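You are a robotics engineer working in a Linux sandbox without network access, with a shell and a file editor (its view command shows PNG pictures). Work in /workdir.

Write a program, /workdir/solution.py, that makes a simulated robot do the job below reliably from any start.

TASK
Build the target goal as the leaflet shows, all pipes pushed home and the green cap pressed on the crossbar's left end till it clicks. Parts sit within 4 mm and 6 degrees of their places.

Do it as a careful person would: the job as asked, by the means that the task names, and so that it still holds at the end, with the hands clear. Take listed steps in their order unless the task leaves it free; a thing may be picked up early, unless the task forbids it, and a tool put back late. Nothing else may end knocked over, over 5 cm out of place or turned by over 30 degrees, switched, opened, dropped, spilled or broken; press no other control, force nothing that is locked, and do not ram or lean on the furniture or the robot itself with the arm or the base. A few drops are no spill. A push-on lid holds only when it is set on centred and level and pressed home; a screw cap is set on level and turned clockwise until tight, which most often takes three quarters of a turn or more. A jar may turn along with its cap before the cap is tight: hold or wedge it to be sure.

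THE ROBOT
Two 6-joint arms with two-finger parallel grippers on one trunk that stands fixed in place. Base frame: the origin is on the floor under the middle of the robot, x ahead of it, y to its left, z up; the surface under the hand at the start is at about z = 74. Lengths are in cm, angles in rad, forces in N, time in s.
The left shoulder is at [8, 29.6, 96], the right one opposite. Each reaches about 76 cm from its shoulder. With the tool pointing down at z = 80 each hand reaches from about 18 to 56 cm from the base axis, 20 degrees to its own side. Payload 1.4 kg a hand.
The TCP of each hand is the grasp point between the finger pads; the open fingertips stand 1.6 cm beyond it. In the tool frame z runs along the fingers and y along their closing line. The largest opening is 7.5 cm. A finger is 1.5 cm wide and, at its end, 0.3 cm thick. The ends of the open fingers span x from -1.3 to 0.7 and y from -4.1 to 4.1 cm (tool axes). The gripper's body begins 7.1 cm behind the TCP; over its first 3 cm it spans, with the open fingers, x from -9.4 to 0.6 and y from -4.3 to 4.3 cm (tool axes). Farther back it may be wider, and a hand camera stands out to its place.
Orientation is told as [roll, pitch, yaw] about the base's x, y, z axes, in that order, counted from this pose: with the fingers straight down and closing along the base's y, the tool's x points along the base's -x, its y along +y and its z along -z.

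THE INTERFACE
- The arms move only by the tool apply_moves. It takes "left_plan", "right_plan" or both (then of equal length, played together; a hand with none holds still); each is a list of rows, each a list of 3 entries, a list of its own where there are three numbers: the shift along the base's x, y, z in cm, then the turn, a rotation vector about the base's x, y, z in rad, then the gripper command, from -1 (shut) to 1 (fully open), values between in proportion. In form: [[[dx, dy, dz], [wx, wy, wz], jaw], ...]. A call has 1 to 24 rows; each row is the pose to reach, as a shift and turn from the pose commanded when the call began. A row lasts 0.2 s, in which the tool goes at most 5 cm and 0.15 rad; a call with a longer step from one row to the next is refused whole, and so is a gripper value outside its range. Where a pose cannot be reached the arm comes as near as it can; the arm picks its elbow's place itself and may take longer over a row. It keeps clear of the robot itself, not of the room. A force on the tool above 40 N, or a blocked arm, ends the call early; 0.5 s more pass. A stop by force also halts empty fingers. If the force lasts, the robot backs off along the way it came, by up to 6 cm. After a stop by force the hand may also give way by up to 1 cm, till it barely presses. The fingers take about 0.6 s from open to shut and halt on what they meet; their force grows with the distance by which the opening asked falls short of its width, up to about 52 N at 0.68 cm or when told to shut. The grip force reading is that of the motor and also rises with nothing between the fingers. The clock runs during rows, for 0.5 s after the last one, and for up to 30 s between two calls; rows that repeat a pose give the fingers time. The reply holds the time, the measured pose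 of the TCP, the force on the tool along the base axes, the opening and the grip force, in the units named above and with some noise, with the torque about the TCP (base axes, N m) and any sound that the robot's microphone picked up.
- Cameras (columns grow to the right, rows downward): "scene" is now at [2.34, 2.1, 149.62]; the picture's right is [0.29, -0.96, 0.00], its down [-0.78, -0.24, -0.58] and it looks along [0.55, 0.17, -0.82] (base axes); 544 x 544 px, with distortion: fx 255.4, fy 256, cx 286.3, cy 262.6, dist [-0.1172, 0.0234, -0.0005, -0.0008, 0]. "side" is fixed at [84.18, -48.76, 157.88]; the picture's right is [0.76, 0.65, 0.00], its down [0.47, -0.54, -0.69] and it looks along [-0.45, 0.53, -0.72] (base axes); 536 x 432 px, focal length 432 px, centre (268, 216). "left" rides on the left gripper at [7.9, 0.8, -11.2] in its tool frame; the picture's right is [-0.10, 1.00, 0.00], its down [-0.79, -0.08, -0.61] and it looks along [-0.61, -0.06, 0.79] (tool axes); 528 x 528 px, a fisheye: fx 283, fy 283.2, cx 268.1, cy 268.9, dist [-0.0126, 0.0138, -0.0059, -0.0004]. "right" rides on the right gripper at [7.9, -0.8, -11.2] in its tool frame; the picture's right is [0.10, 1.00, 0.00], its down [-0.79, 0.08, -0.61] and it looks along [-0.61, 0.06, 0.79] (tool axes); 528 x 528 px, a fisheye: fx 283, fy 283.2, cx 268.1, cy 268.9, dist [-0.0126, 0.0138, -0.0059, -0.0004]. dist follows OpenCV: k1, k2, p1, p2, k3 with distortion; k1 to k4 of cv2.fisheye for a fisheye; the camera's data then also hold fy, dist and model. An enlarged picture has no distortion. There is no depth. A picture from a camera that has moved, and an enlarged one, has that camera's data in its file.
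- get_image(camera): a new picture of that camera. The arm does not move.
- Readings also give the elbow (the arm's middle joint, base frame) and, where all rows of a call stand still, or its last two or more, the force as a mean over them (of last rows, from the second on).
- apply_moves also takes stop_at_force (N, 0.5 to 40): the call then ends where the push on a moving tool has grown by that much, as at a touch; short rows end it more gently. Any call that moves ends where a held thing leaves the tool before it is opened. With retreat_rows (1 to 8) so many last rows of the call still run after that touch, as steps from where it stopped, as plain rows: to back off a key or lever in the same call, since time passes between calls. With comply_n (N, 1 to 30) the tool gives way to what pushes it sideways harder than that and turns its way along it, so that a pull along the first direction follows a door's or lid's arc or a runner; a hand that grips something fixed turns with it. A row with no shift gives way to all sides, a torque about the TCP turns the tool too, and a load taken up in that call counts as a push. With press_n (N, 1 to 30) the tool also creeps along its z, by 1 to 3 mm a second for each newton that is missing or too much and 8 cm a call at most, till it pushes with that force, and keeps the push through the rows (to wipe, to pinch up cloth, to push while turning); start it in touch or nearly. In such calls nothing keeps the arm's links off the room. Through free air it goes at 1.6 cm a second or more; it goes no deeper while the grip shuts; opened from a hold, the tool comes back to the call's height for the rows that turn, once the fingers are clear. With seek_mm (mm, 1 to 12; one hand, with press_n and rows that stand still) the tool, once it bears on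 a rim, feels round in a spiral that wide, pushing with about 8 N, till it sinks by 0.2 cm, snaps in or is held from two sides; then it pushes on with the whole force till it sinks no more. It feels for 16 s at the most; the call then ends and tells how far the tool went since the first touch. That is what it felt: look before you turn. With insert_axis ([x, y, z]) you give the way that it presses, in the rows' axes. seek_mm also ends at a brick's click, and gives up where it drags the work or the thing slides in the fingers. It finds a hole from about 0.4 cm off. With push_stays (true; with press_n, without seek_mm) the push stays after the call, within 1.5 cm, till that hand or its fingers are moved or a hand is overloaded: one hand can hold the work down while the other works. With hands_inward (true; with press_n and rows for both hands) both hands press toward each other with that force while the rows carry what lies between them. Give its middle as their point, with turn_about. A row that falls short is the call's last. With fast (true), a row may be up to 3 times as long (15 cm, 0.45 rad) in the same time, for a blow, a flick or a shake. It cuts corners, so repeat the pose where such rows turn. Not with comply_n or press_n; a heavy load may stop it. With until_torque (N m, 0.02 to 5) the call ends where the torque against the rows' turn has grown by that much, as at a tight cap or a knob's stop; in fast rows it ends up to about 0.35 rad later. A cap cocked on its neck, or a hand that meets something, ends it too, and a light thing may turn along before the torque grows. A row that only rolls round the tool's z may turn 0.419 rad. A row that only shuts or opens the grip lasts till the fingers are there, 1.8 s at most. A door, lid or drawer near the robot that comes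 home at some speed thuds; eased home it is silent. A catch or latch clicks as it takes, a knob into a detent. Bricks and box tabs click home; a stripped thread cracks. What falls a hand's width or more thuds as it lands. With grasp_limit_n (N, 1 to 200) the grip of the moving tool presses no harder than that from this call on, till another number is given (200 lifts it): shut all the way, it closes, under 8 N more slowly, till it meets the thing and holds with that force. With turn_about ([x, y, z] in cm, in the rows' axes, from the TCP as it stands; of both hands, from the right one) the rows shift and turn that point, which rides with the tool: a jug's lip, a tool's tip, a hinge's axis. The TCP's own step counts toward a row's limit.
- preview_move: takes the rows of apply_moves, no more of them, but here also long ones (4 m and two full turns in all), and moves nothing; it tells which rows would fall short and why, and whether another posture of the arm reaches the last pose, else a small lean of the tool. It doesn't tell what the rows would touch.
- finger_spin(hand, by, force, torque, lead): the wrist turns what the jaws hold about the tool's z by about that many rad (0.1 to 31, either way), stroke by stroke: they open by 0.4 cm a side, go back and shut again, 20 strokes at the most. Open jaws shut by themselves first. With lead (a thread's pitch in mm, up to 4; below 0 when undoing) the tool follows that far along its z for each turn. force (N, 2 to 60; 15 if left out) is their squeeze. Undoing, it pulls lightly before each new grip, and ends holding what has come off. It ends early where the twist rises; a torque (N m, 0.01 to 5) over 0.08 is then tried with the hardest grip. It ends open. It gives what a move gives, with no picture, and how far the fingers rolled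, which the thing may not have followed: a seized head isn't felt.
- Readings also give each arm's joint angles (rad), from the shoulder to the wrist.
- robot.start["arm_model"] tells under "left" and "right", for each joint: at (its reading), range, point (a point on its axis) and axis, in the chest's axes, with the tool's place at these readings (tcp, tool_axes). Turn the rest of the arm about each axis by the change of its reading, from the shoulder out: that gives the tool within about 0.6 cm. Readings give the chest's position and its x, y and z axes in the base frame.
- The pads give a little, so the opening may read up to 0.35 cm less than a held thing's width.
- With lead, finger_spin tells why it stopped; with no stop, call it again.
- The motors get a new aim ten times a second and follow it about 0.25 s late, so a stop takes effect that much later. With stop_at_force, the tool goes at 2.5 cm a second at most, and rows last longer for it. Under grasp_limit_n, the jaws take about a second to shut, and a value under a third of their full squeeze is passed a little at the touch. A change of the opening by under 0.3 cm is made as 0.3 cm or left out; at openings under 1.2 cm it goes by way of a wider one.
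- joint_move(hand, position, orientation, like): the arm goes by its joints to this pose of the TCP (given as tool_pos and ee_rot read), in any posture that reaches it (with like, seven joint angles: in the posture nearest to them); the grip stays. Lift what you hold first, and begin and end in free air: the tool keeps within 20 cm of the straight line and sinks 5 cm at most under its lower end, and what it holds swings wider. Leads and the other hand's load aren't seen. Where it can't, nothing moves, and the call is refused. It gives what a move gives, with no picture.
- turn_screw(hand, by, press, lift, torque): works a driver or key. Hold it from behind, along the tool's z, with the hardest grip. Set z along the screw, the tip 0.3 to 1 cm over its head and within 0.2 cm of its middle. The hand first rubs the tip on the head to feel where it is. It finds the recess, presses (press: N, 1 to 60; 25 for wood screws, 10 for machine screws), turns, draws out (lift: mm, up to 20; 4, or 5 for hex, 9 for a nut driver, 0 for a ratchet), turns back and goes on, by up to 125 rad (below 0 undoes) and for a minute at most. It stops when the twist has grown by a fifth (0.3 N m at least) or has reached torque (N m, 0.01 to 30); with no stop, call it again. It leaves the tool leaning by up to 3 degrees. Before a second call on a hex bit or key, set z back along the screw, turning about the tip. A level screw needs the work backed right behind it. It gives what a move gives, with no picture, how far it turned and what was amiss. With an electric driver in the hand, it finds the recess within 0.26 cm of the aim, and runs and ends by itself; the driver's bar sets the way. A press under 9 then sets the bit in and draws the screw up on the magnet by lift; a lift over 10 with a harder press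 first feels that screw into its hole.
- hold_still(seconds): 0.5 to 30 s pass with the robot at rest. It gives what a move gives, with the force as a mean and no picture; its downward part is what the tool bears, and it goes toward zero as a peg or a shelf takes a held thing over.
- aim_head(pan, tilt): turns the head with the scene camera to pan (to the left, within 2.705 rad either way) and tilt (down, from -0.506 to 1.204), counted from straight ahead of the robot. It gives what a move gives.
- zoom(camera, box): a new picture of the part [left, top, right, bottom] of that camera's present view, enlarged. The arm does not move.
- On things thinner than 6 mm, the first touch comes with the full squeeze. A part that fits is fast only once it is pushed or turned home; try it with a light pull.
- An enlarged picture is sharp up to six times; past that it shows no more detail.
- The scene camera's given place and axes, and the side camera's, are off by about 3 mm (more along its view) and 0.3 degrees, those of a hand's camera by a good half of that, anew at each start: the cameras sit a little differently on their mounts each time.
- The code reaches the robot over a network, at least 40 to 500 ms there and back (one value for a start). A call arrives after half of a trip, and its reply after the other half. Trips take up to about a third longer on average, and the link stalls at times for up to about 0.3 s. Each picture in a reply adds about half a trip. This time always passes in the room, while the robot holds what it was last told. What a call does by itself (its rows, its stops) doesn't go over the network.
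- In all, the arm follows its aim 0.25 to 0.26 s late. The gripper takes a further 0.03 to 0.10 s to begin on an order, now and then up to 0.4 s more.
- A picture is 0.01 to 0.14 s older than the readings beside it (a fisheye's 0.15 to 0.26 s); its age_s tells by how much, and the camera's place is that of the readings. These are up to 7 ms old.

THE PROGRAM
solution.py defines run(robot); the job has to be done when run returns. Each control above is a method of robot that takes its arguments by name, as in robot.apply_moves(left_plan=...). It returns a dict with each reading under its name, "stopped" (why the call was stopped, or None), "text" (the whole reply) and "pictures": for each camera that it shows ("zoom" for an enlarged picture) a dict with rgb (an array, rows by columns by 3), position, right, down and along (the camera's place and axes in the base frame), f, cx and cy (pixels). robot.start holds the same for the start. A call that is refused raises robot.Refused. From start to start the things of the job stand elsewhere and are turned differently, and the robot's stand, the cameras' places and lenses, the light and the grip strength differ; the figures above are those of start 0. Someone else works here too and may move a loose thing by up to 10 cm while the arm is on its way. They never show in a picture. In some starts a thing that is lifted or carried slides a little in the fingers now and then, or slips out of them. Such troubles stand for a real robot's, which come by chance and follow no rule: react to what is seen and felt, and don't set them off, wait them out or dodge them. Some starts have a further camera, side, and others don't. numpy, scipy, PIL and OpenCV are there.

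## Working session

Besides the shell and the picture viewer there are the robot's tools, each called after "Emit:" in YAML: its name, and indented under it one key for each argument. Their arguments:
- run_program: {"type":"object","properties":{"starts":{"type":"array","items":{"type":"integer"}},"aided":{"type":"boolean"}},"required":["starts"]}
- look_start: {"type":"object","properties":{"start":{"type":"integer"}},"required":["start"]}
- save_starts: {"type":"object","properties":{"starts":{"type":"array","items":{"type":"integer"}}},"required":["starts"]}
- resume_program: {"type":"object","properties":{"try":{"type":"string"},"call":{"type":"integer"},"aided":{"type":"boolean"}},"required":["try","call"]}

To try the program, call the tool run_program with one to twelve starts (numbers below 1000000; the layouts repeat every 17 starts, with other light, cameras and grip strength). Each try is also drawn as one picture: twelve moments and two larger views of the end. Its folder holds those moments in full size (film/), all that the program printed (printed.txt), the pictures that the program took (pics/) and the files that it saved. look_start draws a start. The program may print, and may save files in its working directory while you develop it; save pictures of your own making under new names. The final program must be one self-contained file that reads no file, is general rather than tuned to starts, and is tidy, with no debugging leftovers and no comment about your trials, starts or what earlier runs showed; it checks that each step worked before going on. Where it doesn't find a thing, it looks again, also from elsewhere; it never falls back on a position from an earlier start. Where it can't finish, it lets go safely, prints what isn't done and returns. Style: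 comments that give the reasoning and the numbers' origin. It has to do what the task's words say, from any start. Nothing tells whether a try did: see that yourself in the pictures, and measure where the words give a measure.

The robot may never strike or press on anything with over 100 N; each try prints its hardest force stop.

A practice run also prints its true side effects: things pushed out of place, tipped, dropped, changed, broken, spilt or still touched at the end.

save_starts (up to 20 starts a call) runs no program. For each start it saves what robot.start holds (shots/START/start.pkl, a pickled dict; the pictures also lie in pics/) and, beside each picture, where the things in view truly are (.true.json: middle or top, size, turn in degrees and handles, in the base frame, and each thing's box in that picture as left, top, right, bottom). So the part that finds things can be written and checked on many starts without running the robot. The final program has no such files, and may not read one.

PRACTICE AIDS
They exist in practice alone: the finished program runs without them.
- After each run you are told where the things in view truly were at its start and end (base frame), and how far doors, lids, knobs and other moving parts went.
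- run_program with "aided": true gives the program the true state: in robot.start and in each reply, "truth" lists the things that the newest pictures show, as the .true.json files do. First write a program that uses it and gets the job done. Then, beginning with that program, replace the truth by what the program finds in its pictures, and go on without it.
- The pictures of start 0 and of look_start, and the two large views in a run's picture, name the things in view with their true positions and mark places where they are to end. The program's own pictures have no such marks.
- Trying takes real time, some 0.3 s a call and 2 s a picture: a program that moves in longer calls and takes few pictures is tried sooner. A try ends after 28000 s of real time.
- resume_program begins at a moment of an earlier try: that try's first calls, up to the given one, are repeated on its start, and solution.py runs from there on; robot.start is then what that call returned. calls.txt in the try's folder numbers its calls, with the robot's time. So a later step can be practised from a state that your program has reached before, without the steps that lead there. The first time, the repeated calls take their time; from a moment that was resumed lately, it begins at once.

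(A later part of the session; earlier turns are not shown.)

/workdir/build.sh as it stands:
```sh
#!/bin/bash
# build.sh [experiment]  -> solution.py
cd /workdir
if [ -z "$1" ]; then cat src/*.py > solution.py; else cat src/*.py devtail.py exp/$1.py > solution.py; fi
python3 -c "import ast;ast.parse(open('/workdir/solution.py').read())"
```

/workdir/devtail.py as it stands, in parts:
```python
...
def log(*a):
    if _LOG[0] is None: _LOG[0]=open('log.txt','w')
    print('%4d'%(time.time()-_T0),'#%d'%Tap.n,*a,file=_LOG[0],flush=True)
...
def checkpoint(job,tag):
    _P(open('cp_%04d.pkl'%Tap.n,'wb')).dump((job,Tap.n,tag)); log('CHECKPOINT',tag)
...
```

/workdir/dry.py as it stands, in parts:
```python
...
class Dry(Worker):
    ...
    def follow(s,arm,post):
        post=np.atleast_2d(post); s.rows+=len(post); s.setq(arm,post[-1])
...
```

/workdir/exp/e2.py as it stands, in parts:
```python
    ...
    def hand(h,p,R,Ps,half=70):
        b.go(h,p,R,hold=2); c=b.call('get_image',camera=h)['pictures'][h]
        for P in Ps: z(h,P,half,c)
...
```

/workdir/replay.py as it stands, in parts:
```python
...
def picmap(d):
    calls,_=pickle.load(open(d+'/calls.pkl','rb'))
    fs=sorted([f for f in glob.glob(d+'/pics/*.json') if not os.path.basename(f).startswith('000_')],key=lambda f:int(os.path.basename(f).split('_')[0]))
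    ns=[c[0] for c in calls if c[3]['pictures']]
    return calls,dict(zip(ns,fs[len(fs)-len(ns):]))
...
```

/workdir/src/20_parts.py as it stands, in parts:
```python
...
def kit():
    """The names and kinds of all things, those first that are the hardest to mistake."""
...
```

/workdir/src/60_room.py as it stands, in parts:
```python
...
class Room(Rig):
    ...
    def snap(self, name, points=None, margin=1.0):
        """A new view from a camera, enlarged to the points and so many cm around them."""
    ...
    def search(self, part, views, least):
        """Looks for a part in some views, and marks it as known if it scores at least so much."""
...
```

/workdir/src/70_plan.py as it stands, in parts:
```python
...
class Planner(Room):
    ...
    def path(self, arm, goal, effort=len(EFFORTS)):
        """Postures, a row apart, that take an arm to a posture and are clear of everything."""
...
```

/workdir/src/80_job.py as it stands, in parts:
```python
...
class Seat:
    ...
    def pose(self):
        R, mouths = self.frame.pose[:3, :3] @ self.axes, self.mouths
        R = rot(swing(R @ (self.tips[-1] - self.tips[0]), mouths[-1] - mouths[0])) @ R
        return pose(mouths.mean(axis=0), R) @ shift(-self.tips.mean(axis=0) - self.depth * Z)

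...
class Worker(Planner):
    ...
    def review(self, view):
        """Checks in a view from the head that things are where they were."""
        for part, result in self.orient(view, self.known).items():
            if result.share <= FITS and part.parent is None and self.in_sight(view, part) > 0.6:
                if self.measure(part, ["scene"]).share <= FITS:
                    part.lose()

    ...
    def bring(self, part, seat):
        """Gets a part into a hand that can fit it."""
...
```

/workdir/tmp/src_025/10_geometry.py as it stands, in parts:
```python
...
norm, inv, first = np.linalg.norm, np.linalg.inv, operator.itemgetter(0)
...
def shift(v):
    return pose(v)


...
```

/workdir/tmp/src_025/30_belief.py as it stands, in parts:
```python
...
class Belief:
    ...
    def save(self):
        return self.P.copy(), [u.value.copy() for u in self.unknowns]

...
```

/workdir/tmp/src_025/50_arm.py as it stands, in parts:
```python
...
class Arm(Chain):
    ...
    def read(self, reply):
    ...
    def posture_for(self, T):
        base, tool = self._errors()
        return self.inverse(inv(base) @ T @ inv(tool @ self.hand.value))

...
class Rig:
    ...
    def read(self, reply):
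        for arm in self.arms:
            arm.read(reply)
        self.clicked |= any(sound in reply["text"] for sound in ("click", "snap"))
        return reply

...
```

```bash
cd /workdir && cat > tmp/q.py <<'E'
import pickle,sys,glob,numpy as np
d=glob.glob('runs/'+sys.argv[1]+'*')[0]
calls,_=pickle.load(open(d+'/calls.pkl','rb'))
for n,name,k,r,dt in calls:
    if any(int(a.split('-')[0])<=n<=int(a.split('-')[1]) for a in sys.argv[2:]):
        rows={a:len(v) for a,v in k.items() if 'plan' in a}
        print(n,name,rows or k.get('camera'),r.get('clock'),r.get('left_tool_pos'),r.get('left_ee_rot'),r.get('left_opening'),r.get('left_grip_force'),r.get('left_force'))
E
python3 - 026_start78 856-864 880-885 950-965 < tmp/q.py; grep -n "left the tool" runs/*/log.txt | cut -c1-150 | grep REPLY; cat tmp/pp.py
```

```text
856 apply_moves {'left_plan': 8} 1728.9 [32.11, -5.07, 75.71] [-0.038, -0.623, -1.04] 4.62 0.2 [0.2, 0.7, 0.0]
857 zoom left None None None None None None
858 apply_moves {'left_plan': 5} 1731.5 [32.13, -5.06, 75.72] [-0.038, -0.623, -1.04] 2.73 54.2 [0.9, 0.6, 0.2]
859 apply_moves {'left_plan': 9} 1734.1 [32.18, -5.07, 80.27] [-0.035, -0.626, -1.047] 2.73 53.7 [-0.6, -0.1, -0.1]
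860 get_image left None None None None None None
861 apply_moves {'left_plan': 24} 1741.9 [31.41, 2.04, 101.83] [-0.498, -0.267, -0.229] 2.73 53.8 [0.0, -0.6, -1.4]
862 apply_moves {'left_plan': 24} 1743.8 [30.12, 5.11, 106.06] [-0.572, 0.031, 0.101] 0.0 40.3 [0.5, 0.3, -1.0]
863 joint_move None 1744.8 [30.06, 5.11, 106.02] [-0.571, 0.033, 0.099] 0.0 39.9 [-0.1, 0.2, 0.6]
864 apply_moves {'left_plan': 5} 1746.6 [30.07, 5.11, 106.02] [-0.571, 0.033, 0.099] 0.0 39.4 [-0.9, 0.3, -1.8]
880 apply_moves {'left_plan': 5} 1780.7 [29.43, -13.7, 76.25] [-0.045, -0.644, -1.248] 2.73 53.9 [0.0, 1.1, -0.4]
881 apply_moves {'left_plan': 9} 1783.3 [29.56, -13.62, 80.6] [-0.043, -0.644, -1.251] 2.73 54.1 [0.3, -0.5, 0.9]
882 get_image left None None None None None None
883 apply_moves {'left_plan': 24} 1790.7 [34.23, -5.74, 103.6] [-0.407, -0.421, -0.61] 2.75 54.1 [2.0, -1.7, 0.4]
884 apply_moves {'left_plan': 24} 1796.3 [43.17, 17.14, 101.35] [-0.335, 0.874, 1.213] 2.71 53.6 [0.5, -0.2, 0.4]
885 apply_moves {'left_plan': 9} 1798.9 [42.46, 17.09, 95.65] [-0.354, 0.869, 1.199] 2.71 53.8 [-0.1, 0.2, 0.7]
950 zoom left None None None None None None
951 zoom scene None None None None None None
952 apply_moves {'left_plan': 5} 1898.4 [42.37, 13.1, 95.74] [-0.128, 0.932, 1.387] 2.71 54.3 [-0.5, 1.9, 0.3]
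953 apply_moves {'left_plan': 5} 1900.2 [42.35, 13.06, 95.74] [-0.128, 0.932, 1.387] 2.71 53.9 [0.1, 1.7, -0.8]
954 apply_moves {'right_plan': 5} 1902.0 [42.35, 13.07, 95.74] [-0.128, 0.932, 1.387] 2.71 54.4 [-1.1, 0.1, -0.8]
955 zoom left None None None None None None
956 zoom scene None None None None None None
957 apply_moves {'left_plan': 7} 1906.2 [42.71, 15.18, 95.89] [-0.122, 0.957, 1.393] 2.71 54.5 [0.1, -0.3, -1.0]
958 apply_moves {'right_plan': 5} 1908.0 [42.71, 15.17, 95.89] [-0.122, 0.957, 1.393] 2.71 54.2 [0.3, 0.0, 0.4]
959 apply_moves {'right_plan': 7} 1910.2 [42.71, 15.17, 95.89] [-0.122, 0.957, 1.393] 2.71 54.1 [0.0, -0.4, -0.9]
960 zoom scene None None None None None None
961 apply_moves {'right_plan': 24} 1918.8 [42.71, 15.17, 95.89] [-0.122, 0.957, 1.393] 2.71 54.3 [0.7, -0.9, -0.2]
962 apply_moves {'right_plan': 8} 1921.2 [42.71, 15.17, 95.89] [-0.122, 0.957, 1.393] 2.71 54.4 [-0.2, -0.1, 0.2]
963 apply_moves {'left_plan': 24} 1927.2 [29.48, -2.19, 96.3] [-0.769, 0.251, 0.457] 0.0 41.3 [0.9, 0.7, 0.3]
964 joint_move None 1928.1 [29.53, -2.16, 96.27] [-0.768, 0.251, 0.459] 0.0 41.7 [0.0, 0.5, 0.4]
965 apply_moves {'left_plan': 5} 1929.9 [29.51, -2.17, 96.27] [-0.768, 0.251, 0.459] 0.0 41.6 [-0.7, -0.1, -0.1]
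runs/024_start53/log.txt:1102:2202 #736   REPLY ['the right upper arm leant on something, up to 6 N', 'heard: thud', 'stopped in row 12 (right hand): 
runs/025_start84/log.txt:1415:3972 #974   REPLY ['heard: thud', 'stopped in row 18 (left hand): the held thing left the tool; the commanded pose is no
runs/026_start78/log.txt:1265:3280 #862   REPLY ['heard: thud', 'stopped in row 5 (left hand): the held thing left the tool; the commanded pose is now
runs/026_start78/log.txt:1404:3856 #963   REPLY ['heard: thud', 'stopped in row 24 (left hand): the held thing left the tool; the commanded pose is no
# pp.py run size cols n1 n2 ... : montage of raw pictures
import sys; from replay import picmap; import glob,subprocess
d=glob.glob('runs/'+sys.argv[1]+'*')[0]; calls,pm=picmap(d)
from PIL import Image,ImageDraw
size,cols=int(sys.argv[2]),int(sys.argv[3]); ns=[int(x) for x in sys.argv[4:] if int(x) in pm]
im=Image.new('RGB',(size*cols,size*((len(ns)+cols-1)//cols)))
for i,n in enumerate(ns):
    p=Image.open(pm[n][:-4]+'png').convert('RGB').resize((size,size),Image.LANCZOS); ImageDraw.Draw(p).text((2,2),str(n),fill='yellow'); im.paste(p,(i%cols*size,i//cols*size))
im.save('tmp/m.png')
```

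```bash
cd /workdir && python3 - 026_start78 400 4 857 860 877 879 882 896 950 955 < tmp/pp.py; python3 - 025_start84 968-976 < tmp/q.py
```

```text
968 zoom left None None None None None None
969 apply_moves {'left_plan': 4} 1880.5 [39.7, -5.29, 77.08] [-0.037, -0.686, -0.756] 4.65 0.2 [0.4, 0.3, -0.9]
970 zoom left None None None None None None
971 apply_moves {'left_plan': 5} 1883.1 [39.66, -5.34, 77.08] [-0.037, -0.686, -0.757] 2.73 54.8 [-0.4, -1.2, -0.1]
972 apply_moves {'left_plan': 9} 1885.7 [39.76, -5.11, 81.52] [-0.035, -0.686, -0.761] 2.73 54.5 [0.0, -0.4, 0.0]
973 get_image left None None None None None None
974 apply_moves {'left_plan': 24} 1892.0 [41.64, -3.08, 97.54] [-0.271, -0.683, -0.457] 0.0 39.7 [-1.2, 0.2, -1.2]
975 joint_move None 1893.0 [41.59, -3.14, 97.44] [-0.274, -0.681, -0.457] 0.0 39.3 [0.2, -0.1, 0.4]
976 apply_moves {'left_plan': 5} 1894.7 [41.61, -3.12, 97.46] [-0.274, -0.681, -0.455] 0.0 39.9 [-0.4, 0.0, 0.0]
```

View /workdir/tmp/m.png

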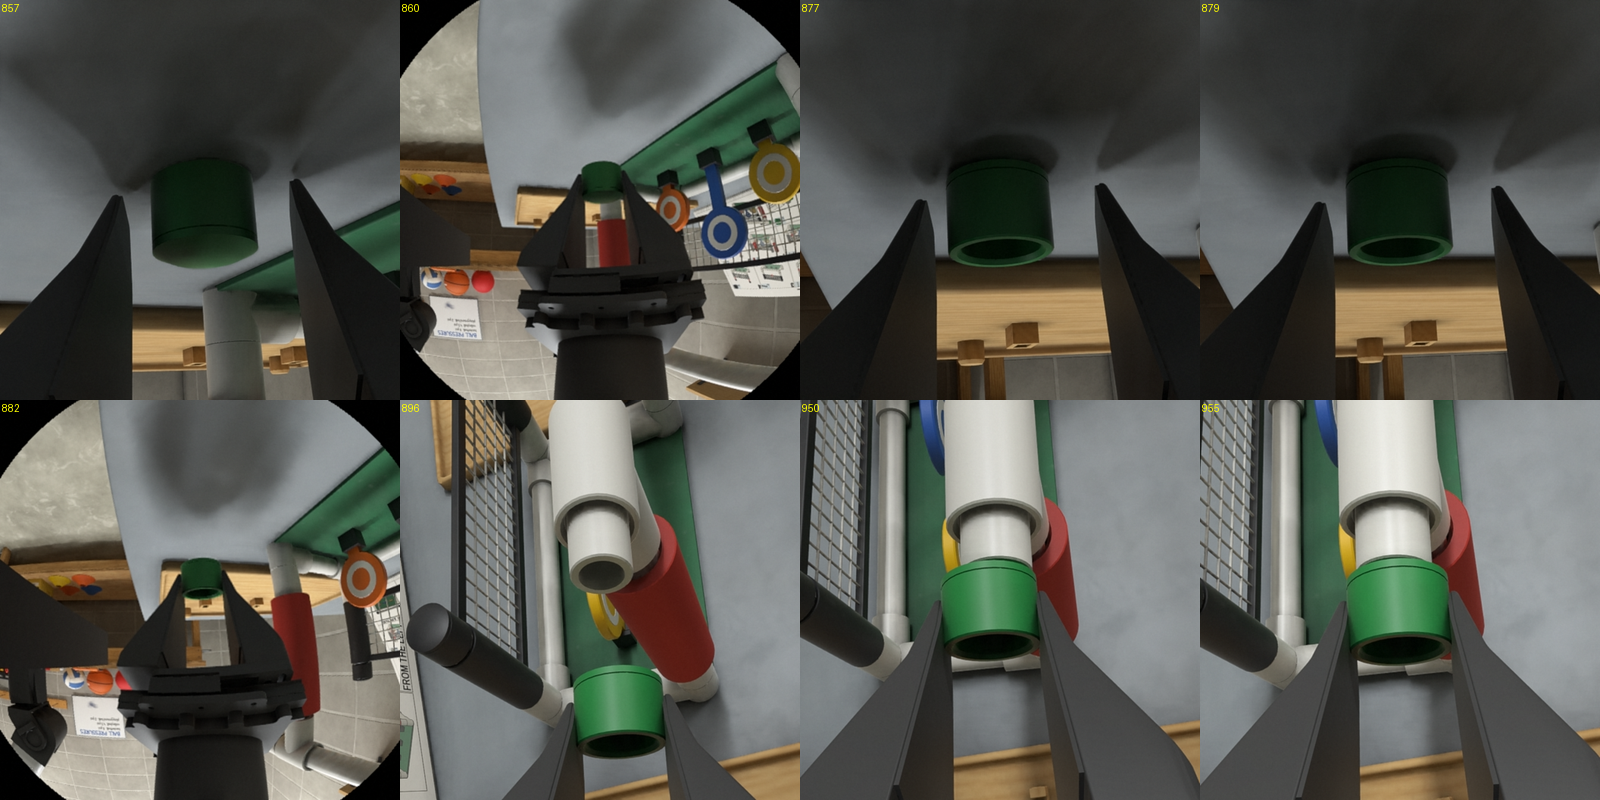

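```bash
cd /workdir && cat > tmp/creep.py <<'E'
import sys,re; from replay import picmap; import glob
from PIL import Image,ImageDraw
rows=[]
for d in sorted(glob.glob('runs/02[56]*')):
    if not glob.glob(d+'/pics/*'): continue
    calls,pm=picmap(d)
    L=open(d+'/log.txt').read()
    a=int(re.search(r'#(\d+) STEP 15',L)[1]); m=re.search(r'#(\d+) +REPLY \[.heard: snap',L); b=int(m[1]) if m else a+70
    ns=[n for n,name,k,r,dt in calls if a<n<b and name=='get_image' and k['camera']=='left']
    rows.append((d,[(n,pm[n]) for n in ns][-2:]))
S=260
im=Image.new('RGB',(S*6,S*((len(rows)+2)//3)))
for i,(d,ns) in enumerate(rows):
    for j,(n,f) in enumerate(ns):
        p=Image.open(f[:-4]+'png').convert('RGB').crop((218,195,318,295)).resize((S,S),Image.LANCZOS); ImageDraw.Draw(p).text((2,2),d[5:]+' '+str(n),fill='yellow'); im.paste(p,((i%3*2+j)*S,i//3*S))
im.save('tmp/m.png')
E
python3 - < tmp/creep.py; cat replay.py
```

```text
"""replay.py run from_call stop1,stop2,...  : replays recorded replies through the run's own code; pickles the job just before the given calls"""
import os; os.environ.setdefault('OPENBLAS_NUM_THREADS','1')
import sys,glob,json,pickle,numpy as np
from PIL import Image
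def picmap(d):
    calls,_=pickle.load(open(d+'/calls.pkl','rb'))
    fs=sorted([f for f in glob.glob(d+'/pics/*.json') if not os.path.basename(f).startswith('000_')],key=lambda f:int(os.path.basename(f).split('_')[0]))
    ns=[c[0] for c in calls if c[3]['pictures']]
    return calls,dict(zip(ns,fs[len(fs)-len(ns):]))
if __name__=='__main__':
    d=os.path.abspath(glob.glob('runs/'+sys.argv[1]+'*')[0]); stops=[int(x) for x in sys.argv[2].split(',')]
    calls,pm=picmap(d); calls={c[0]:c for c in calls}
    G={'__name__':'sol'}; exec(compile(open(d+'/solution_used.py').read(),'sol','exec'),G)
    os.makedirs('tmp/rp',exist_ok=True); os.chdir('tmp/rp')
    class Done(BaseException): pass
    J=[None]
    class Fake:
        start=pickle.load(open(d+'/start.pkl','rb'))
        class Refused(Exception): pass
        def __getattr__(s,name):
            def f(**k):
                n=G['Tap'].n+1
                if n in stops:
                    G['_P'](open('../st_%s_%d.pkl'%(sys.argv[1],n),'wb')).dump((J[0],n,0)); stops.remove(n)
                    if not stops or any(n<c<min(stops) for c in cps): raise Done
                c=calls[n]; assert c[1]==name,(n,name,c[1])
                r=dict(c[3]); r['pictures']={a:dict(v,rgb=np.array(Image.open(pm[n][:-4]+'png').convert('RGB'))) for a,v in r['pictures'].items()}
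                return r
            return f
    cps=[int(f[-8:-4]) for f in glob.glob(d+'/cp_*.pkl')]
    G['Room'].study=G['Room'].study.__closure__[2].cell_contents
    while stops:
        tap=G['Tap'](Fake()); c=[c for c in cps if c<min(stops)]
        if c: J[0],G['Tap'].n,tag=G['_load'](d+'/cp_%04d.pkl'%max(c),tap); job=J[0]
        else:
            job=tag=None; init=G['Worker'].__init__
            def i2(s,r): init(s,r); J[0]=s
            G['Worker'].__init__=i2
        try: G['experiment'](tap,job,tag)
        except Done: pass
```

View /workdir/tmp/m.png

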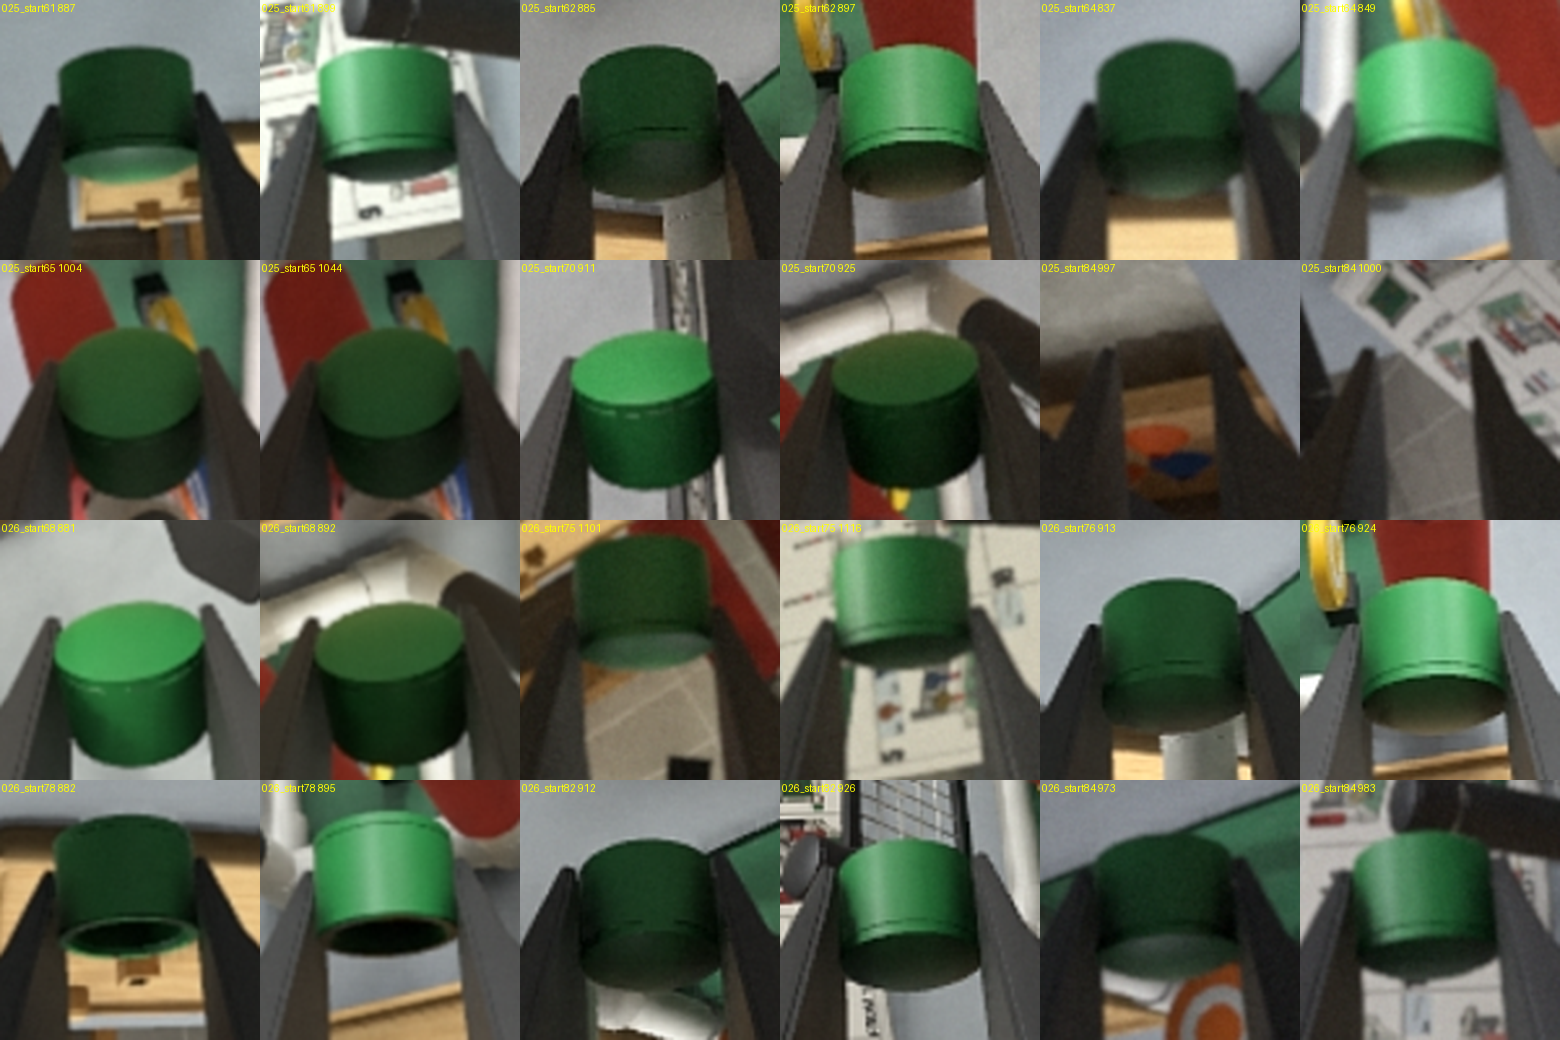

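```bash
cd /workdir && cat > tmp/slides.py <<'E'
import glob,re,sys,collections,numpy as np
out=collections.defaultdict(list)
for d in sorted(glob.glob('runs/02[0-9]*')+glob.glob('runs/03*')):
    name=None
    try: f=open(d+'/log.txt')
    except: continue
    fresh=False
    for l in f:
        m=re.search(r'STEP \d+ (.*)',l)
        if m: name=m[1]
        if 'route' in l and ' fit' in l: fresh=True
        m=re.search(r'#(\d+) OFFSET \[([^\]]*)\] \[([^\]]*)\].*gates (\S+)',l)
        if m and fresh:
            fresh=False
            v=np.array(m[2].split(),float); v[2]-=float(m[4])+4; t=np.array(m[3].split(),float)
            out[name].append((np.linalg.norm(v),np.linalg.norm(t),d[5:],m[1],v.round(1),t.round(0)))
for n,v in out.items():
    a=np.array([x[:2] for x in v]); print(n,len(v),np.percentile(a,[50,90,100],axis=0).T.round(1).tolist(),[x[2:] for x in v if x[0]>1.3 or x[1]>5][:6])
E
python3 - < tmp/slides.py | sed 's/array//g'
```

```text
short pipe 52 [[0.6, 1.0, 2.2], [0.9, 1.8, 10.2]] [('020_start63', '154', ([ 1.2,  0.2, -1.9]), ([ 3., -9.,  0.])), ('022_start43', '136', ([ 1.3, -0.6, -0.9]), ([ -2., -10.,   0.])), ('023_start49', '101', ([-0.5, -1.2, -1. ]), ([-1.,  1.,  0.]))]
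net 26 [[0.6, 0.9, 1.5], [1.2, 2.5, 5.6]] [('023_start52', '166', ([-0.4, -0.6, -1.2]), ([-5.,  3.,  1.])), ('025_start62', '177', ([-0.7,  0.6, -1. ]), ([1., 1., 0.]))]
black cap 56 [[0.4, 1.0, 2.1], [0.6, 1.8, 8.1]] [('020_start58', '273', ([ 0.1,  0. , -2. ]), ([-0., -0.,  0.])), ('025_start61', '227', ([ 0. , -0. , -1.4]), ([ 8., -2.,  0.])), ('026_start82', '302', ([-0.3,  0.2, -2. ]), ([ 2.,  5., -0.]))]
yellow target 24 [[0.3, 0.6, 0.8], [0.5, 1.1, 2.4]] []
orange target 24 [[0.4, 0.5, 0.7], [0.8, 2.2, 3.3]] []
blue target 24 [[0.4, 0.7, 0.8], [0.5, 0.8, 1.0]] []
long pipe 49 [[0.4, 0.8, 1.3], [0.6, 1.1, 2.6]] [('024_start67', '604', ([ 1.1, -0.8, -0.1]), ([-1., -1.,  0.]))]
pad 48 [[0.3, 0.7, 2.0], [0.6, 0.9, 17.0]] [('025_start65', '606', ([ 1.4, -1.4, -0.2]), ([-12., -12.,   0.]))]
tee 47 [[0.3, 0.6, 2.9], [0.8, 2.3, 4.2]] [('022_start43', '695', ([-0.5, -0.2, -2.8]), ([-1.,  2., -1.])), ('024_start57', '663', ([-0.2, -0.1, -1.7]), ([-1.,  0., -0.]))]
crossbar 24 [[0.8, 1.5, 4.2], [1.2, 3.6, 6.9]] [('022_start43', '810', ([ 0.4, -1.2,  0.6]), ([-2., -0.,  0.])), ('025_start61', '763', ([ 0.4, -1.5, -0.1]), ([-4., -2.,  0.])), ('025_start65', '847', ([ 0.9, -4. ,  0.5]), ([-7., -2.,  0.])), ('025_start84', '846', ([ 1.2, -2.7,  0.3]), ([-5., -3.,  0.]))]
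green cap 22 [[0.3, 0.7, 2.3], [0.8, 1.8, 2.1]] [('022_start43', '1051', ([2.2, 0.1, 0.4]), ([-1.,  1.,  0.]))]
```

View /workdir/runs/026_start78/film.png

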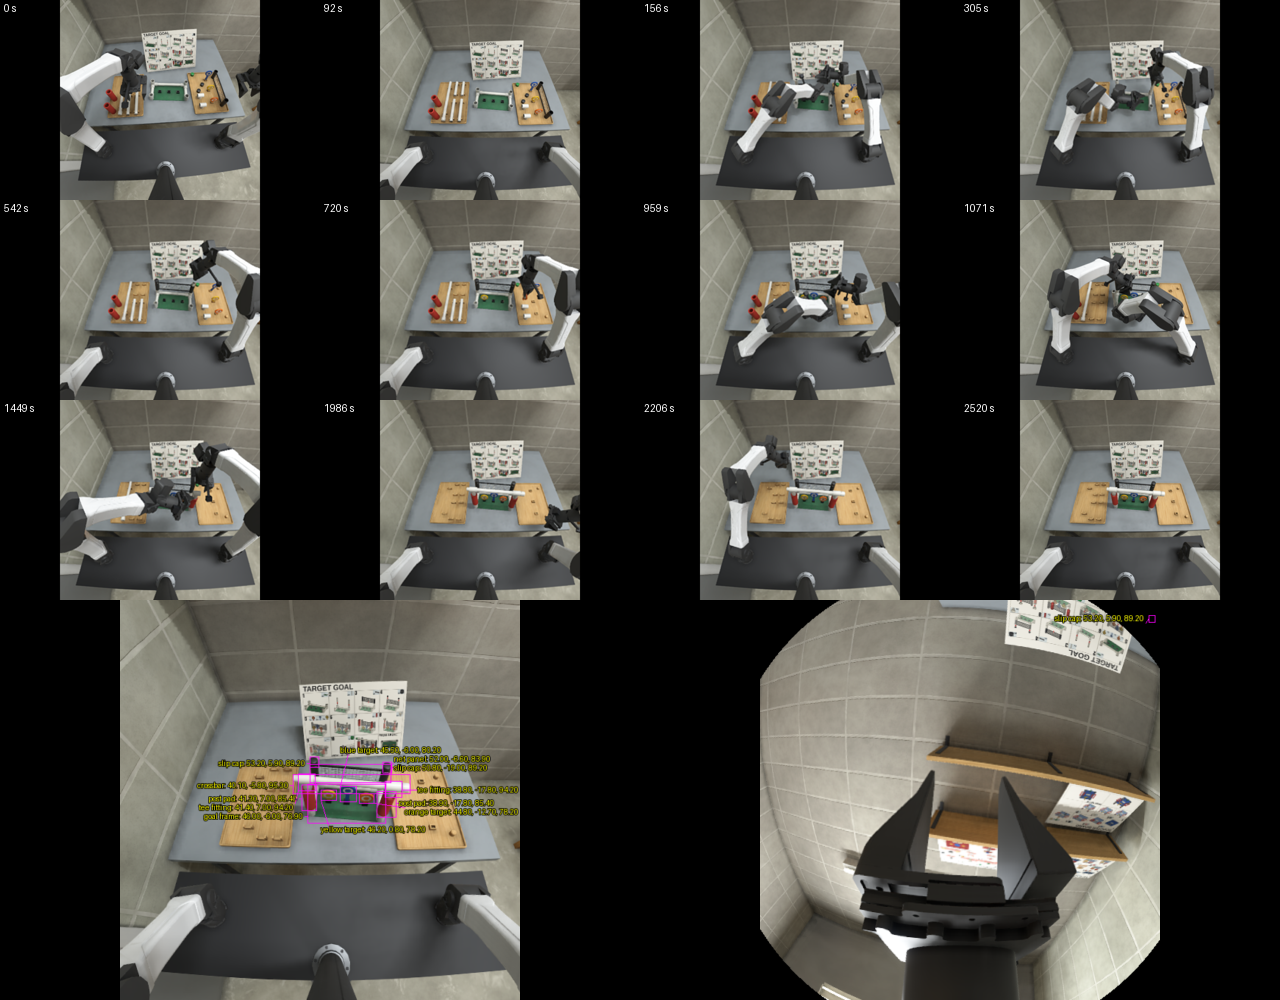

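```bash
cd /workdir && cat > tmp/jolt.py <<'E'
import pickle,sys,glob,re,numpy as np,collections
tot=collections.Counter(); ev=collections.defaultdict(list)
for d in sorted(glob.glob('runs/02[0-9]*')+glob.glob('runs/03*')):
    try: calls,moves=pickle.load(open(d+'/calls.pkl','rb'))
    except: continue
    steps=[(int(a),b) for a,b in re.findall(r'#(\d+) STEP \d+ (.*)',open(d+'/log.txt').read())]
    prev={}
    for n,name,k,r,dt in calls:
        if name!='apply_moves': continue
        for s in('left','right'):
            o,f=r[s+'_opening'],r[s+'_grip_force']
            p=k.get(s+'_plan')
            if p and len(p)>=10 and p[0][2]==-1 and s in prev and prev[s][0]>.5:
                part=[b for a,b in steps if a<n][-1]; tot[part,s]+=len(p)
                if abs(o-prev[s][0])>.015 or abs(f-prev[s][1])>3: ev[part,s].append('%s#%d:%.2f>%.2f'%(d[6:].replace('start',''),n,prev[s][0],o))
            prev[s]=o,f
for k in sorted(tot): print(k,tot[k],len(ev[k]),ev[k][:12])
E
python3 - < tmp/jolt.py
```

```text
('black cap', 'left') 662 0 []
('black cap', 'right') 2323 1 ['25_62#227:2.76>2.74']
('blue target', 'right') 1398 0 []
('crossbar', 'left') 456 0 []
('crossbar', 'right') 2396 4 ['22_80#979:2.76>2.73', '24_53#735:2.73>2.77', '24_53#736:2.77>0.00', '25_84#838:2.05>2.02']
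('green cap', 'left') 1529 5 ['25_84#974:2.73>0.00', '26_78#862:2.73>0.00', '26_78#883:2.73>2.75', '26_78#884:2.75>2.71', '26_78#963:2.71>0.00']
('green cap', 'right') 1204 0 []
('long pipe', 'left') 1901 3 ['22_43#490:2.02>2.00', '26_75#551:2.02>2.00', '26_82#503:1.97>1.99']
('long pipe', 'right') 862 0 []
('net', 'left') 213 0 []
('net', 'right') 1638 10 ['22_38#141:2.89>2.85', '22_80#356:2.90>2.87', '23_52#155:2.89>2.85', '23_52#157:2.85>2.81', '24_53#144:2.92>2.89', '24_59#155:2.88>2.83', '25_62#152:2.92>2.84', '25_70#146:2.94>2.91', '26_76#200:2.92>2.85', '26_82#162:2.86>2.83']
('orange target', 'left') 34 0 []
('orange target', 'right') 1253 0 []
('pad', 'left') 2864 1 ['25_65#600:3.89>3.83']
('pad', 'right') 95 0 []
('short pipe', 'left') 1982 1 ['26_82#93:2.02>1.99']
('short pipe', 'right') 1327 2 ['22_49#101:2.02>2.00', '26_78#124:2.04>2.02']
('tee', 'left') 490 2 ['23_51#657:4.33>4.29', '25_65#655:4.34>4.32']
('tee', 'right') 2206 1 ['26_78#683:4.32>4.30']
('yellow target', 'left') 92 0 []
('yellow target', 'right') 1225 0 []
```

```bash
cd /workdir && ls runs/026_start78/cp_*; grep -n -E "^ *(829|830|831)\b" runs/026_start78/calls.txt | cut -c1-150; cat > exp/g1.py <<'E'
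SQ=200;TRIPS=12
def experiment(robot,job,tag):
    for p,(n,k) in zip(job.parts,kit()): p.kind=k._replace(squeeze=SQ)
    name,seat=list(job.steps())[-1]; job.seat=seat
    part=[p for p in job.parts if p.name==name][0]
    job.review(job.snap("scene", [part.centre for part in job.pieces], 10))
    job.bring(part,seat); arm=part.holder
    checkpoint(job,15)
    q0=arm.q; far=arm.posture_for(shift(seat.lift+1.5*seat.pose[:3,2])@seat.pose@inv(part.value))
    P=job.path(arm,far); ops=[]
    try:
        for i in range(TRIPS):
            job.snap(arm.name,[part.centre],3)
            job.follow(arm,P); ops.append(arm.opening); job.follow(arm,P[::-1]); ops.append(arm.opening)
        job.snap(arm.name,[part.centre],3)
    except Setback as e: print('DROP',arm.hand.pose[:3,3],robot.last['clock'])
    print(len(P),ops)
E
./build.sh g1; echo /workdir/runs/026_start78/cp_0830.pkl > resume.txt
```

```text
runs/026_start78/cp_0026.pkl
runs/026_start78/cp_0074.pkl
runs/026_start78/cp_0149.pkl
runs/026_start78/cp_0206.pkl
runs/026_start78/cp_0247.pkl
runs/026_start78/cp_0288.pkl
runs/026_start78/cp_0339.pkl
runs/026_start78/cp_0387.pkl
runs/026_start78/cp_0428.pkl
runs/026_start78/cp_0475.pkl
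runs/026_start78/cp_0527.pkl
runs/026_start78/cp_0574.pkl
runs/026_start78/cp_0616.pkl
runs/026_start78/cp_0669.pkl
runs/026_start78/cp_0716.pkl
runs/026_start78/cp_0830.pkl
829:829 1649.6 s get_image
830:830 1652.0 s zoom
831:831 1652.4 s zoom
```

Emit:
resume_program:
  try: "026_start78"
  call: 830
  aided: true

```text
start 78: the program ran to its end; ended at 1743 s after 33 calls; force stops 0; side effects: none; picture: runs/027_start78/film.png
truly, at the start (base frame, cm): goal frame middle [46.0, -6.0, 76.9], turned -96.0 degrees; long pipe middle [37.5, 23.1, 76.9], turned -90.0 degrees; short pipe middle [56.0, 23.2, 76.9], turned -90.0 degrees; post pad middle [32.5, 34.3, 80.1], turned 24.0 degrees; tee fitting middle [31.8, -28.0, 77.3], turned -90.0 degrees; slip cap middle [44.7, -28.4, 75.7], turned 167.0 degrees; long pipe middle [37.5, 17.6, 76.9], turned -90.0 degrees; short pipe middle [56.0, 17.7, 76.9], turned -90.0 degrees; post pad middle [42.4, 34.8, 80.1], turned 175.0 degrees; tee fitting middle [39.3, -28.0, 77.3], turned -90.0 degrees; slip cap middle [50.2, -32.4, 75.7], turned 180.0 degrees; net panel middle [44.8, -43.5, 78.6], turned 0.0 degrees; yellow target middle [44.8, -36.5, 78.4], turned -90.0 degrees; blue target middle [54.8, -36.5, 80.4], turned -90.0 degrees; orange target middle [34.8, -36.5, 78.4], turned -90.0 degrees; crossbar middle [45.9, 28.7, 76.9], turned -90.0 degrees
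truly, at the end (base frame, cm): goal frame middle [46.0, -6.0, 76.9], turned -96.0 degrees; long pipe middle [38.8, -17.8, 85.4], turned 72.0 degrees; short pipe middle [50.8, -19.0, 83.4], turned -169.0 degrees; post pad middle [38.9, -17.8, 85.4], turned -85.0 degrees; tee fitting middle [38.8, -17.8, 94.2], turned -96.0 degrees; slip cap middle [53.2, 5.9, 89.2], turned 129.0 degrees; long pipe middle [41.3, 7.0, 85.4], turned 130.0 degrees; short pipe middle [53.2, 5.9, 83.4], turned 132.0 degrees; post pad middle [41.3, 7.1, 85.4], turned 112.0 degrees; tee fitting middle [41.3, 7.1, 94.2], turned -96.0 degrees; slip cap middle [50.8, -19.0, 89.2], turned -79.0 degrees; net panel middle [52.0, -6.6, 83.9], turned 84.0 degrees; yellow target middle [46.2, 0.8, 78.2], turned -96.0 degrees; blue target middle [45.5, -6.0, 80.2], turned -96.0 degrees; orange target middle [44.8, -12.7, 78.2], turned 84.0 degrees; crossbar middle [40.0, -5.6, 95.3], turned -6.0 degrees
DROP [33.46 -7.13 99.87] 1743.2
37 []
```

```bash
cd /workdir; tail -22 runs/027_start78/log.txt | cut -c1-250; python3 - 027_start78 856-870 < tmp/q.py; ls runs/027_start78 runs/027_start78/film; ls runs/027_start78/pics | tail -4
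```

```text
2265 #847   move right 6 [31.33 -6.67 76.02] err [-0.1  -0.14 -0.06] dq [   1  104   24 -129   -3    8] e [-1 -1  4  1  1  1] F [-1. -1. -0.]
2267 #848   grip right (4.56,) 4.56 0.0
2268 #849   move right 4 [29.82 -8.22 80.04] err [0.08 0.01 0.04] dq [  -3 -208   55  153   -2   -3] e [ -1  -4   7 -13  -1  -6] F [ 0.  0. -0.]
2270 #849 route green cap [31.75 -6.28 74.96] pick left at[-0.6  0.   2. ] z[ 0.6  0.  -0.8] x[-0.8  0.  -0.6] w2.8 1.8s
2279 #851   move right 32 [ 24.   -33.1  131.47] err [-0.26 -0.22 -0.17] dq [ -893  -780 -1268  1230    24    11] e [-24  -5   3   8 -11  -2] F [ 0.  1. -0.]
2286 #853   move left 33 [30.18 -3.47 79.67] err [ 0.08 -0.08  0.14] dq [ 1070  1059   983 -1335   -85   -89] e [ 2 -1 -7  9 11 14] F [-0. -0. -0.]
2287 #854   view l868 n2 frame:85/12
2288 #854   view l868 n1 greenc:90/71
2290 #855   move left 5 [31.51 -5.68 76.  ] err [0.06 0.01 0.11] dq [  8 177 -99 -78 -11 -16] e [-1 -3 -1  3  2  1] F [ 0. -0.  1.]
2291 #856   view l699 n1 frame:92/75
2291 #856   view l699 n3 greenc:28/5
2293 #857   move left 1 [31.57 -5.79 76.04] err [ 0.12 -0.11  0.18] dq [ 2  4  1 -3 -1 -1] e [ -2  -4   3 -11  -3   1] F [-0. -0.  0.]
2294 #858   view l697 n1 frame:89/65
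2294 #858   view l697 n3 greenc:29/5
2297 #859   grip left (0, 200) 2.73 53.5
2301 #860   move left 6 [31.53 -5.7  80.47] err [-0.04  0.08 -0.06] dq [  -1 -127  -29  156   -1   -1] e [ 0 -1  5 -5  0 -4] F [ 0. -0. -0.]
2303 #861   view l283 n2 leafle:88/32 frame:78/64 net:94/50 yellow:77/24 blueta:83/70 orange:77/43 pad:87/50 crossb:95/50
2303 #861   view l283 n2 greenc:73/31
2304 #861 route green cap [31.81 -6.2  79.41] fit   0.9s
2304 #861 CHECKPOINT 15
2316 #863   REPLY ['heard: thud', 'stopped in row 20 (left hand): the held thing left the tool; the commanded pose is now the measured one'] stopped in row 20 (left hand): the held thing left the tool; the commanded pose is now the measured one
2316 #863 SETBACK stopped in row 20 (left hand): the held thing left the tool; the commanded pose is now the measured one
856 zoom left None None None None None None
857 apply_moves {'left_plan': 4} 1729.9 [31.92, -5.6, 75.83] [-0.037, -0.632, -1.028] 4.62 0.0 [-0.1, -0.2, 0.4]
858 zoom left None None None None None None
859 apply_moves {'left_plan': 5} 1732.5 [31.97, -5.56, 75.85] [-0.038, -0.632, -1.026] 2.73 53.5 [-0.2, 0.8, -0.3]
860 apply_moves {'left_plan': 9} 1735.2 [32.09, -5.45, 80.36] [-0.035, -0.635, -1.028] 2.73 54.1 [0.4, -0.1, -0.4]
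861 get_image left None None None None None None
862 zoom left None None None None None None
863 apply_moves {'left_plan': 24} 1743.2 [34.18, -6.93, 99.9] [-0.768, -0.586, -0.217] 0.0 40.0 [0.0, 0.4, -0.2]
runs/027_start78:
calls.pkl
calls.txt
cp_0861.pkl
film
film.png
log.txt
ov_0831.jpg
ov_0836.jpg
ov_0838.jpg
ov_0840.jpg
ov_0843.jpg
ov_0846.jpg
ov_0854.jpg
ov_0856.jpg
ov_0858.jpg
ov_0861.jpg
pics
printed.txt
solution.py
solution_used.py
start.pkl

runs/027_start78/film:
00_0s.png
01_68s.png
02_131s.png
03_185s.png
04_274s.png
05_427s.png
06_588s.png
07_907s.png
08_1065s.png
09_1255s.png
10_1553s.png
11_1743s.png
922_left.json
922_left.png
923_zoom.json
923_zoom.png
```

```bash
cd /workdir && python3 -c "
from PIL import Image
fs=['runs/027_start78/ov_0854.jpg','runs/027_start78/ov_0858.jpg','runs/027_start78/pics/923_zoom.png']
im=Image.new('RGB',(1584,528))
for i,f in enumerate(fs): im.paste(Image.open(f).convert('RGB').resize((528,528)),(528*i,0))
im.save('tmp/m.png')"; sed -i 's/^SQ=200/SQ=20/' exp/g1.py; ./build.sh g1
```

```text
(no output)
```

View /workdir/tmp/m.png

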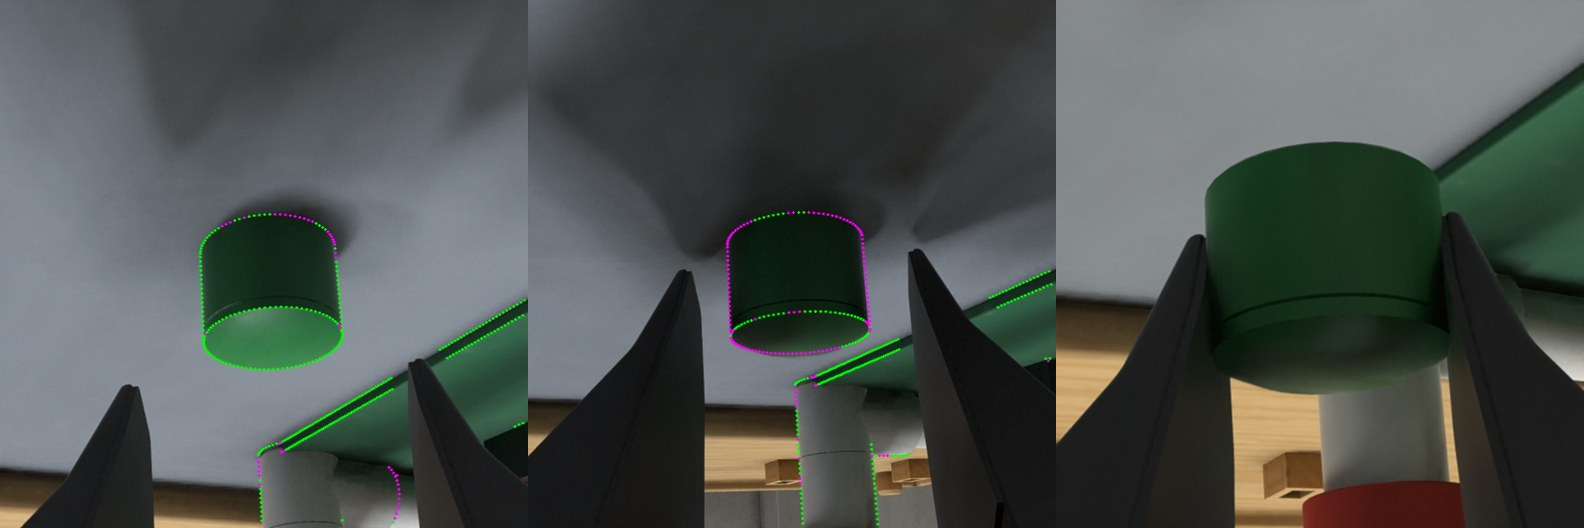

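Emit:
resume_program:
  try: "026_start78"
  call: 830
  aided: true

```text
start 78: the program ran to its end; ended at 1917 s after 75 calls; force stops 0; side effects: goal end on the floor; picture: runs/028_start78/film.png
truly, at the start (base frame, cm): goal frame middle [46.0, -6.0, 76.9], turned -96.0 degrees; long pipe middle [37.5, 23.1, 76.9], turned -90.0 degrees; short pipe middle [56.0, 23.2, 76.9], turned -90.0 degrees; post pad middle [32.5, 34.3, 80.1], turned 24.0 degrees; tee fitting middle [31.8, -28.0, 77.3], turned -90.0 degrees; slip cap middle [44.7, -28.4, 75.7], turned 167.0 degrees; long pipe middle [37.5, 17.6, 76.9], turned -90.0 degrees; short pipe middle [56.0, 17.7, 76.9], turned -90.0 degrees; post pad middle [42.4, 34.8, 80.1], turned 175.0 degrees; tee fitting middle [39.3, -28.0, 77.3], turned -90.0 degrees; slip cap middle [50.2, -32.4, 75.7], turned 180.0 degrees; net panel middle [44.8, -43.5, 78.6], turned 0.0 degrees; yellow target middle [44.8, -36.5, 78.4], turned -90.0 degrees; blue target middle [54.8, -36.5, 80.4], turned -90.0 degrees; orange target middle [34.8, -36.5, 78.4], turned -90.0 degrees; crossbar middle [45.9, 28.7, 76.9], turned -90.0 degrees
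truly, at the end (base frame, cm): goal frame middle [46.0, -6.0, 76.9], turned -96.0 degrees; post pad middle [38.9, -17.8, 85.4], turned -85.0 degrees; tee fitting middle [38.8, -17.8, 94.2], turned -96.0 degrees; slip cap middle [53.2, 5.9, 89.2], turned 129.0 degrees; post pad middle [41.3, 7.1, 85.4], turned 112.0 degrees; tee fitting middle [41.3, 7.1, 94.2], turned -96.0 degrees; slip cap middle [50.8, -19.0, 89.2], turned -79.0 degrees; net panel middle [52.0, -6.6, 83.9], turned 84.0 degrees; yellow target middle [46.2, 0.8, 78.2], turned -96.0 degrees; blue target middle [45.5, -6.0, 80.2], turned -96.0 degrees; orange target middle [44.8, -12.7, 78.2], turned 84.0 degrees; crossbar middle [40.0, -5.6, 95.3], turned -6.0 degrees; end cap middle [-27.4, -61.7, 1.9], turned -119.0 degrees; parts tray middle [44.8, -35.0, 75.2], turned -90.0 degrees; parts tray middle [45.9, 26.1, 75.4], turned -91.0 degrees
DROP [ 28.24 -10.48  90.5 ] 1916.4
35 [2.81, 2.81, 2.81, 2.81, 2.81, 2.77, 2.77, 2.77, 2.77, 2.77, 2.77, 2.77, 2.77]
```

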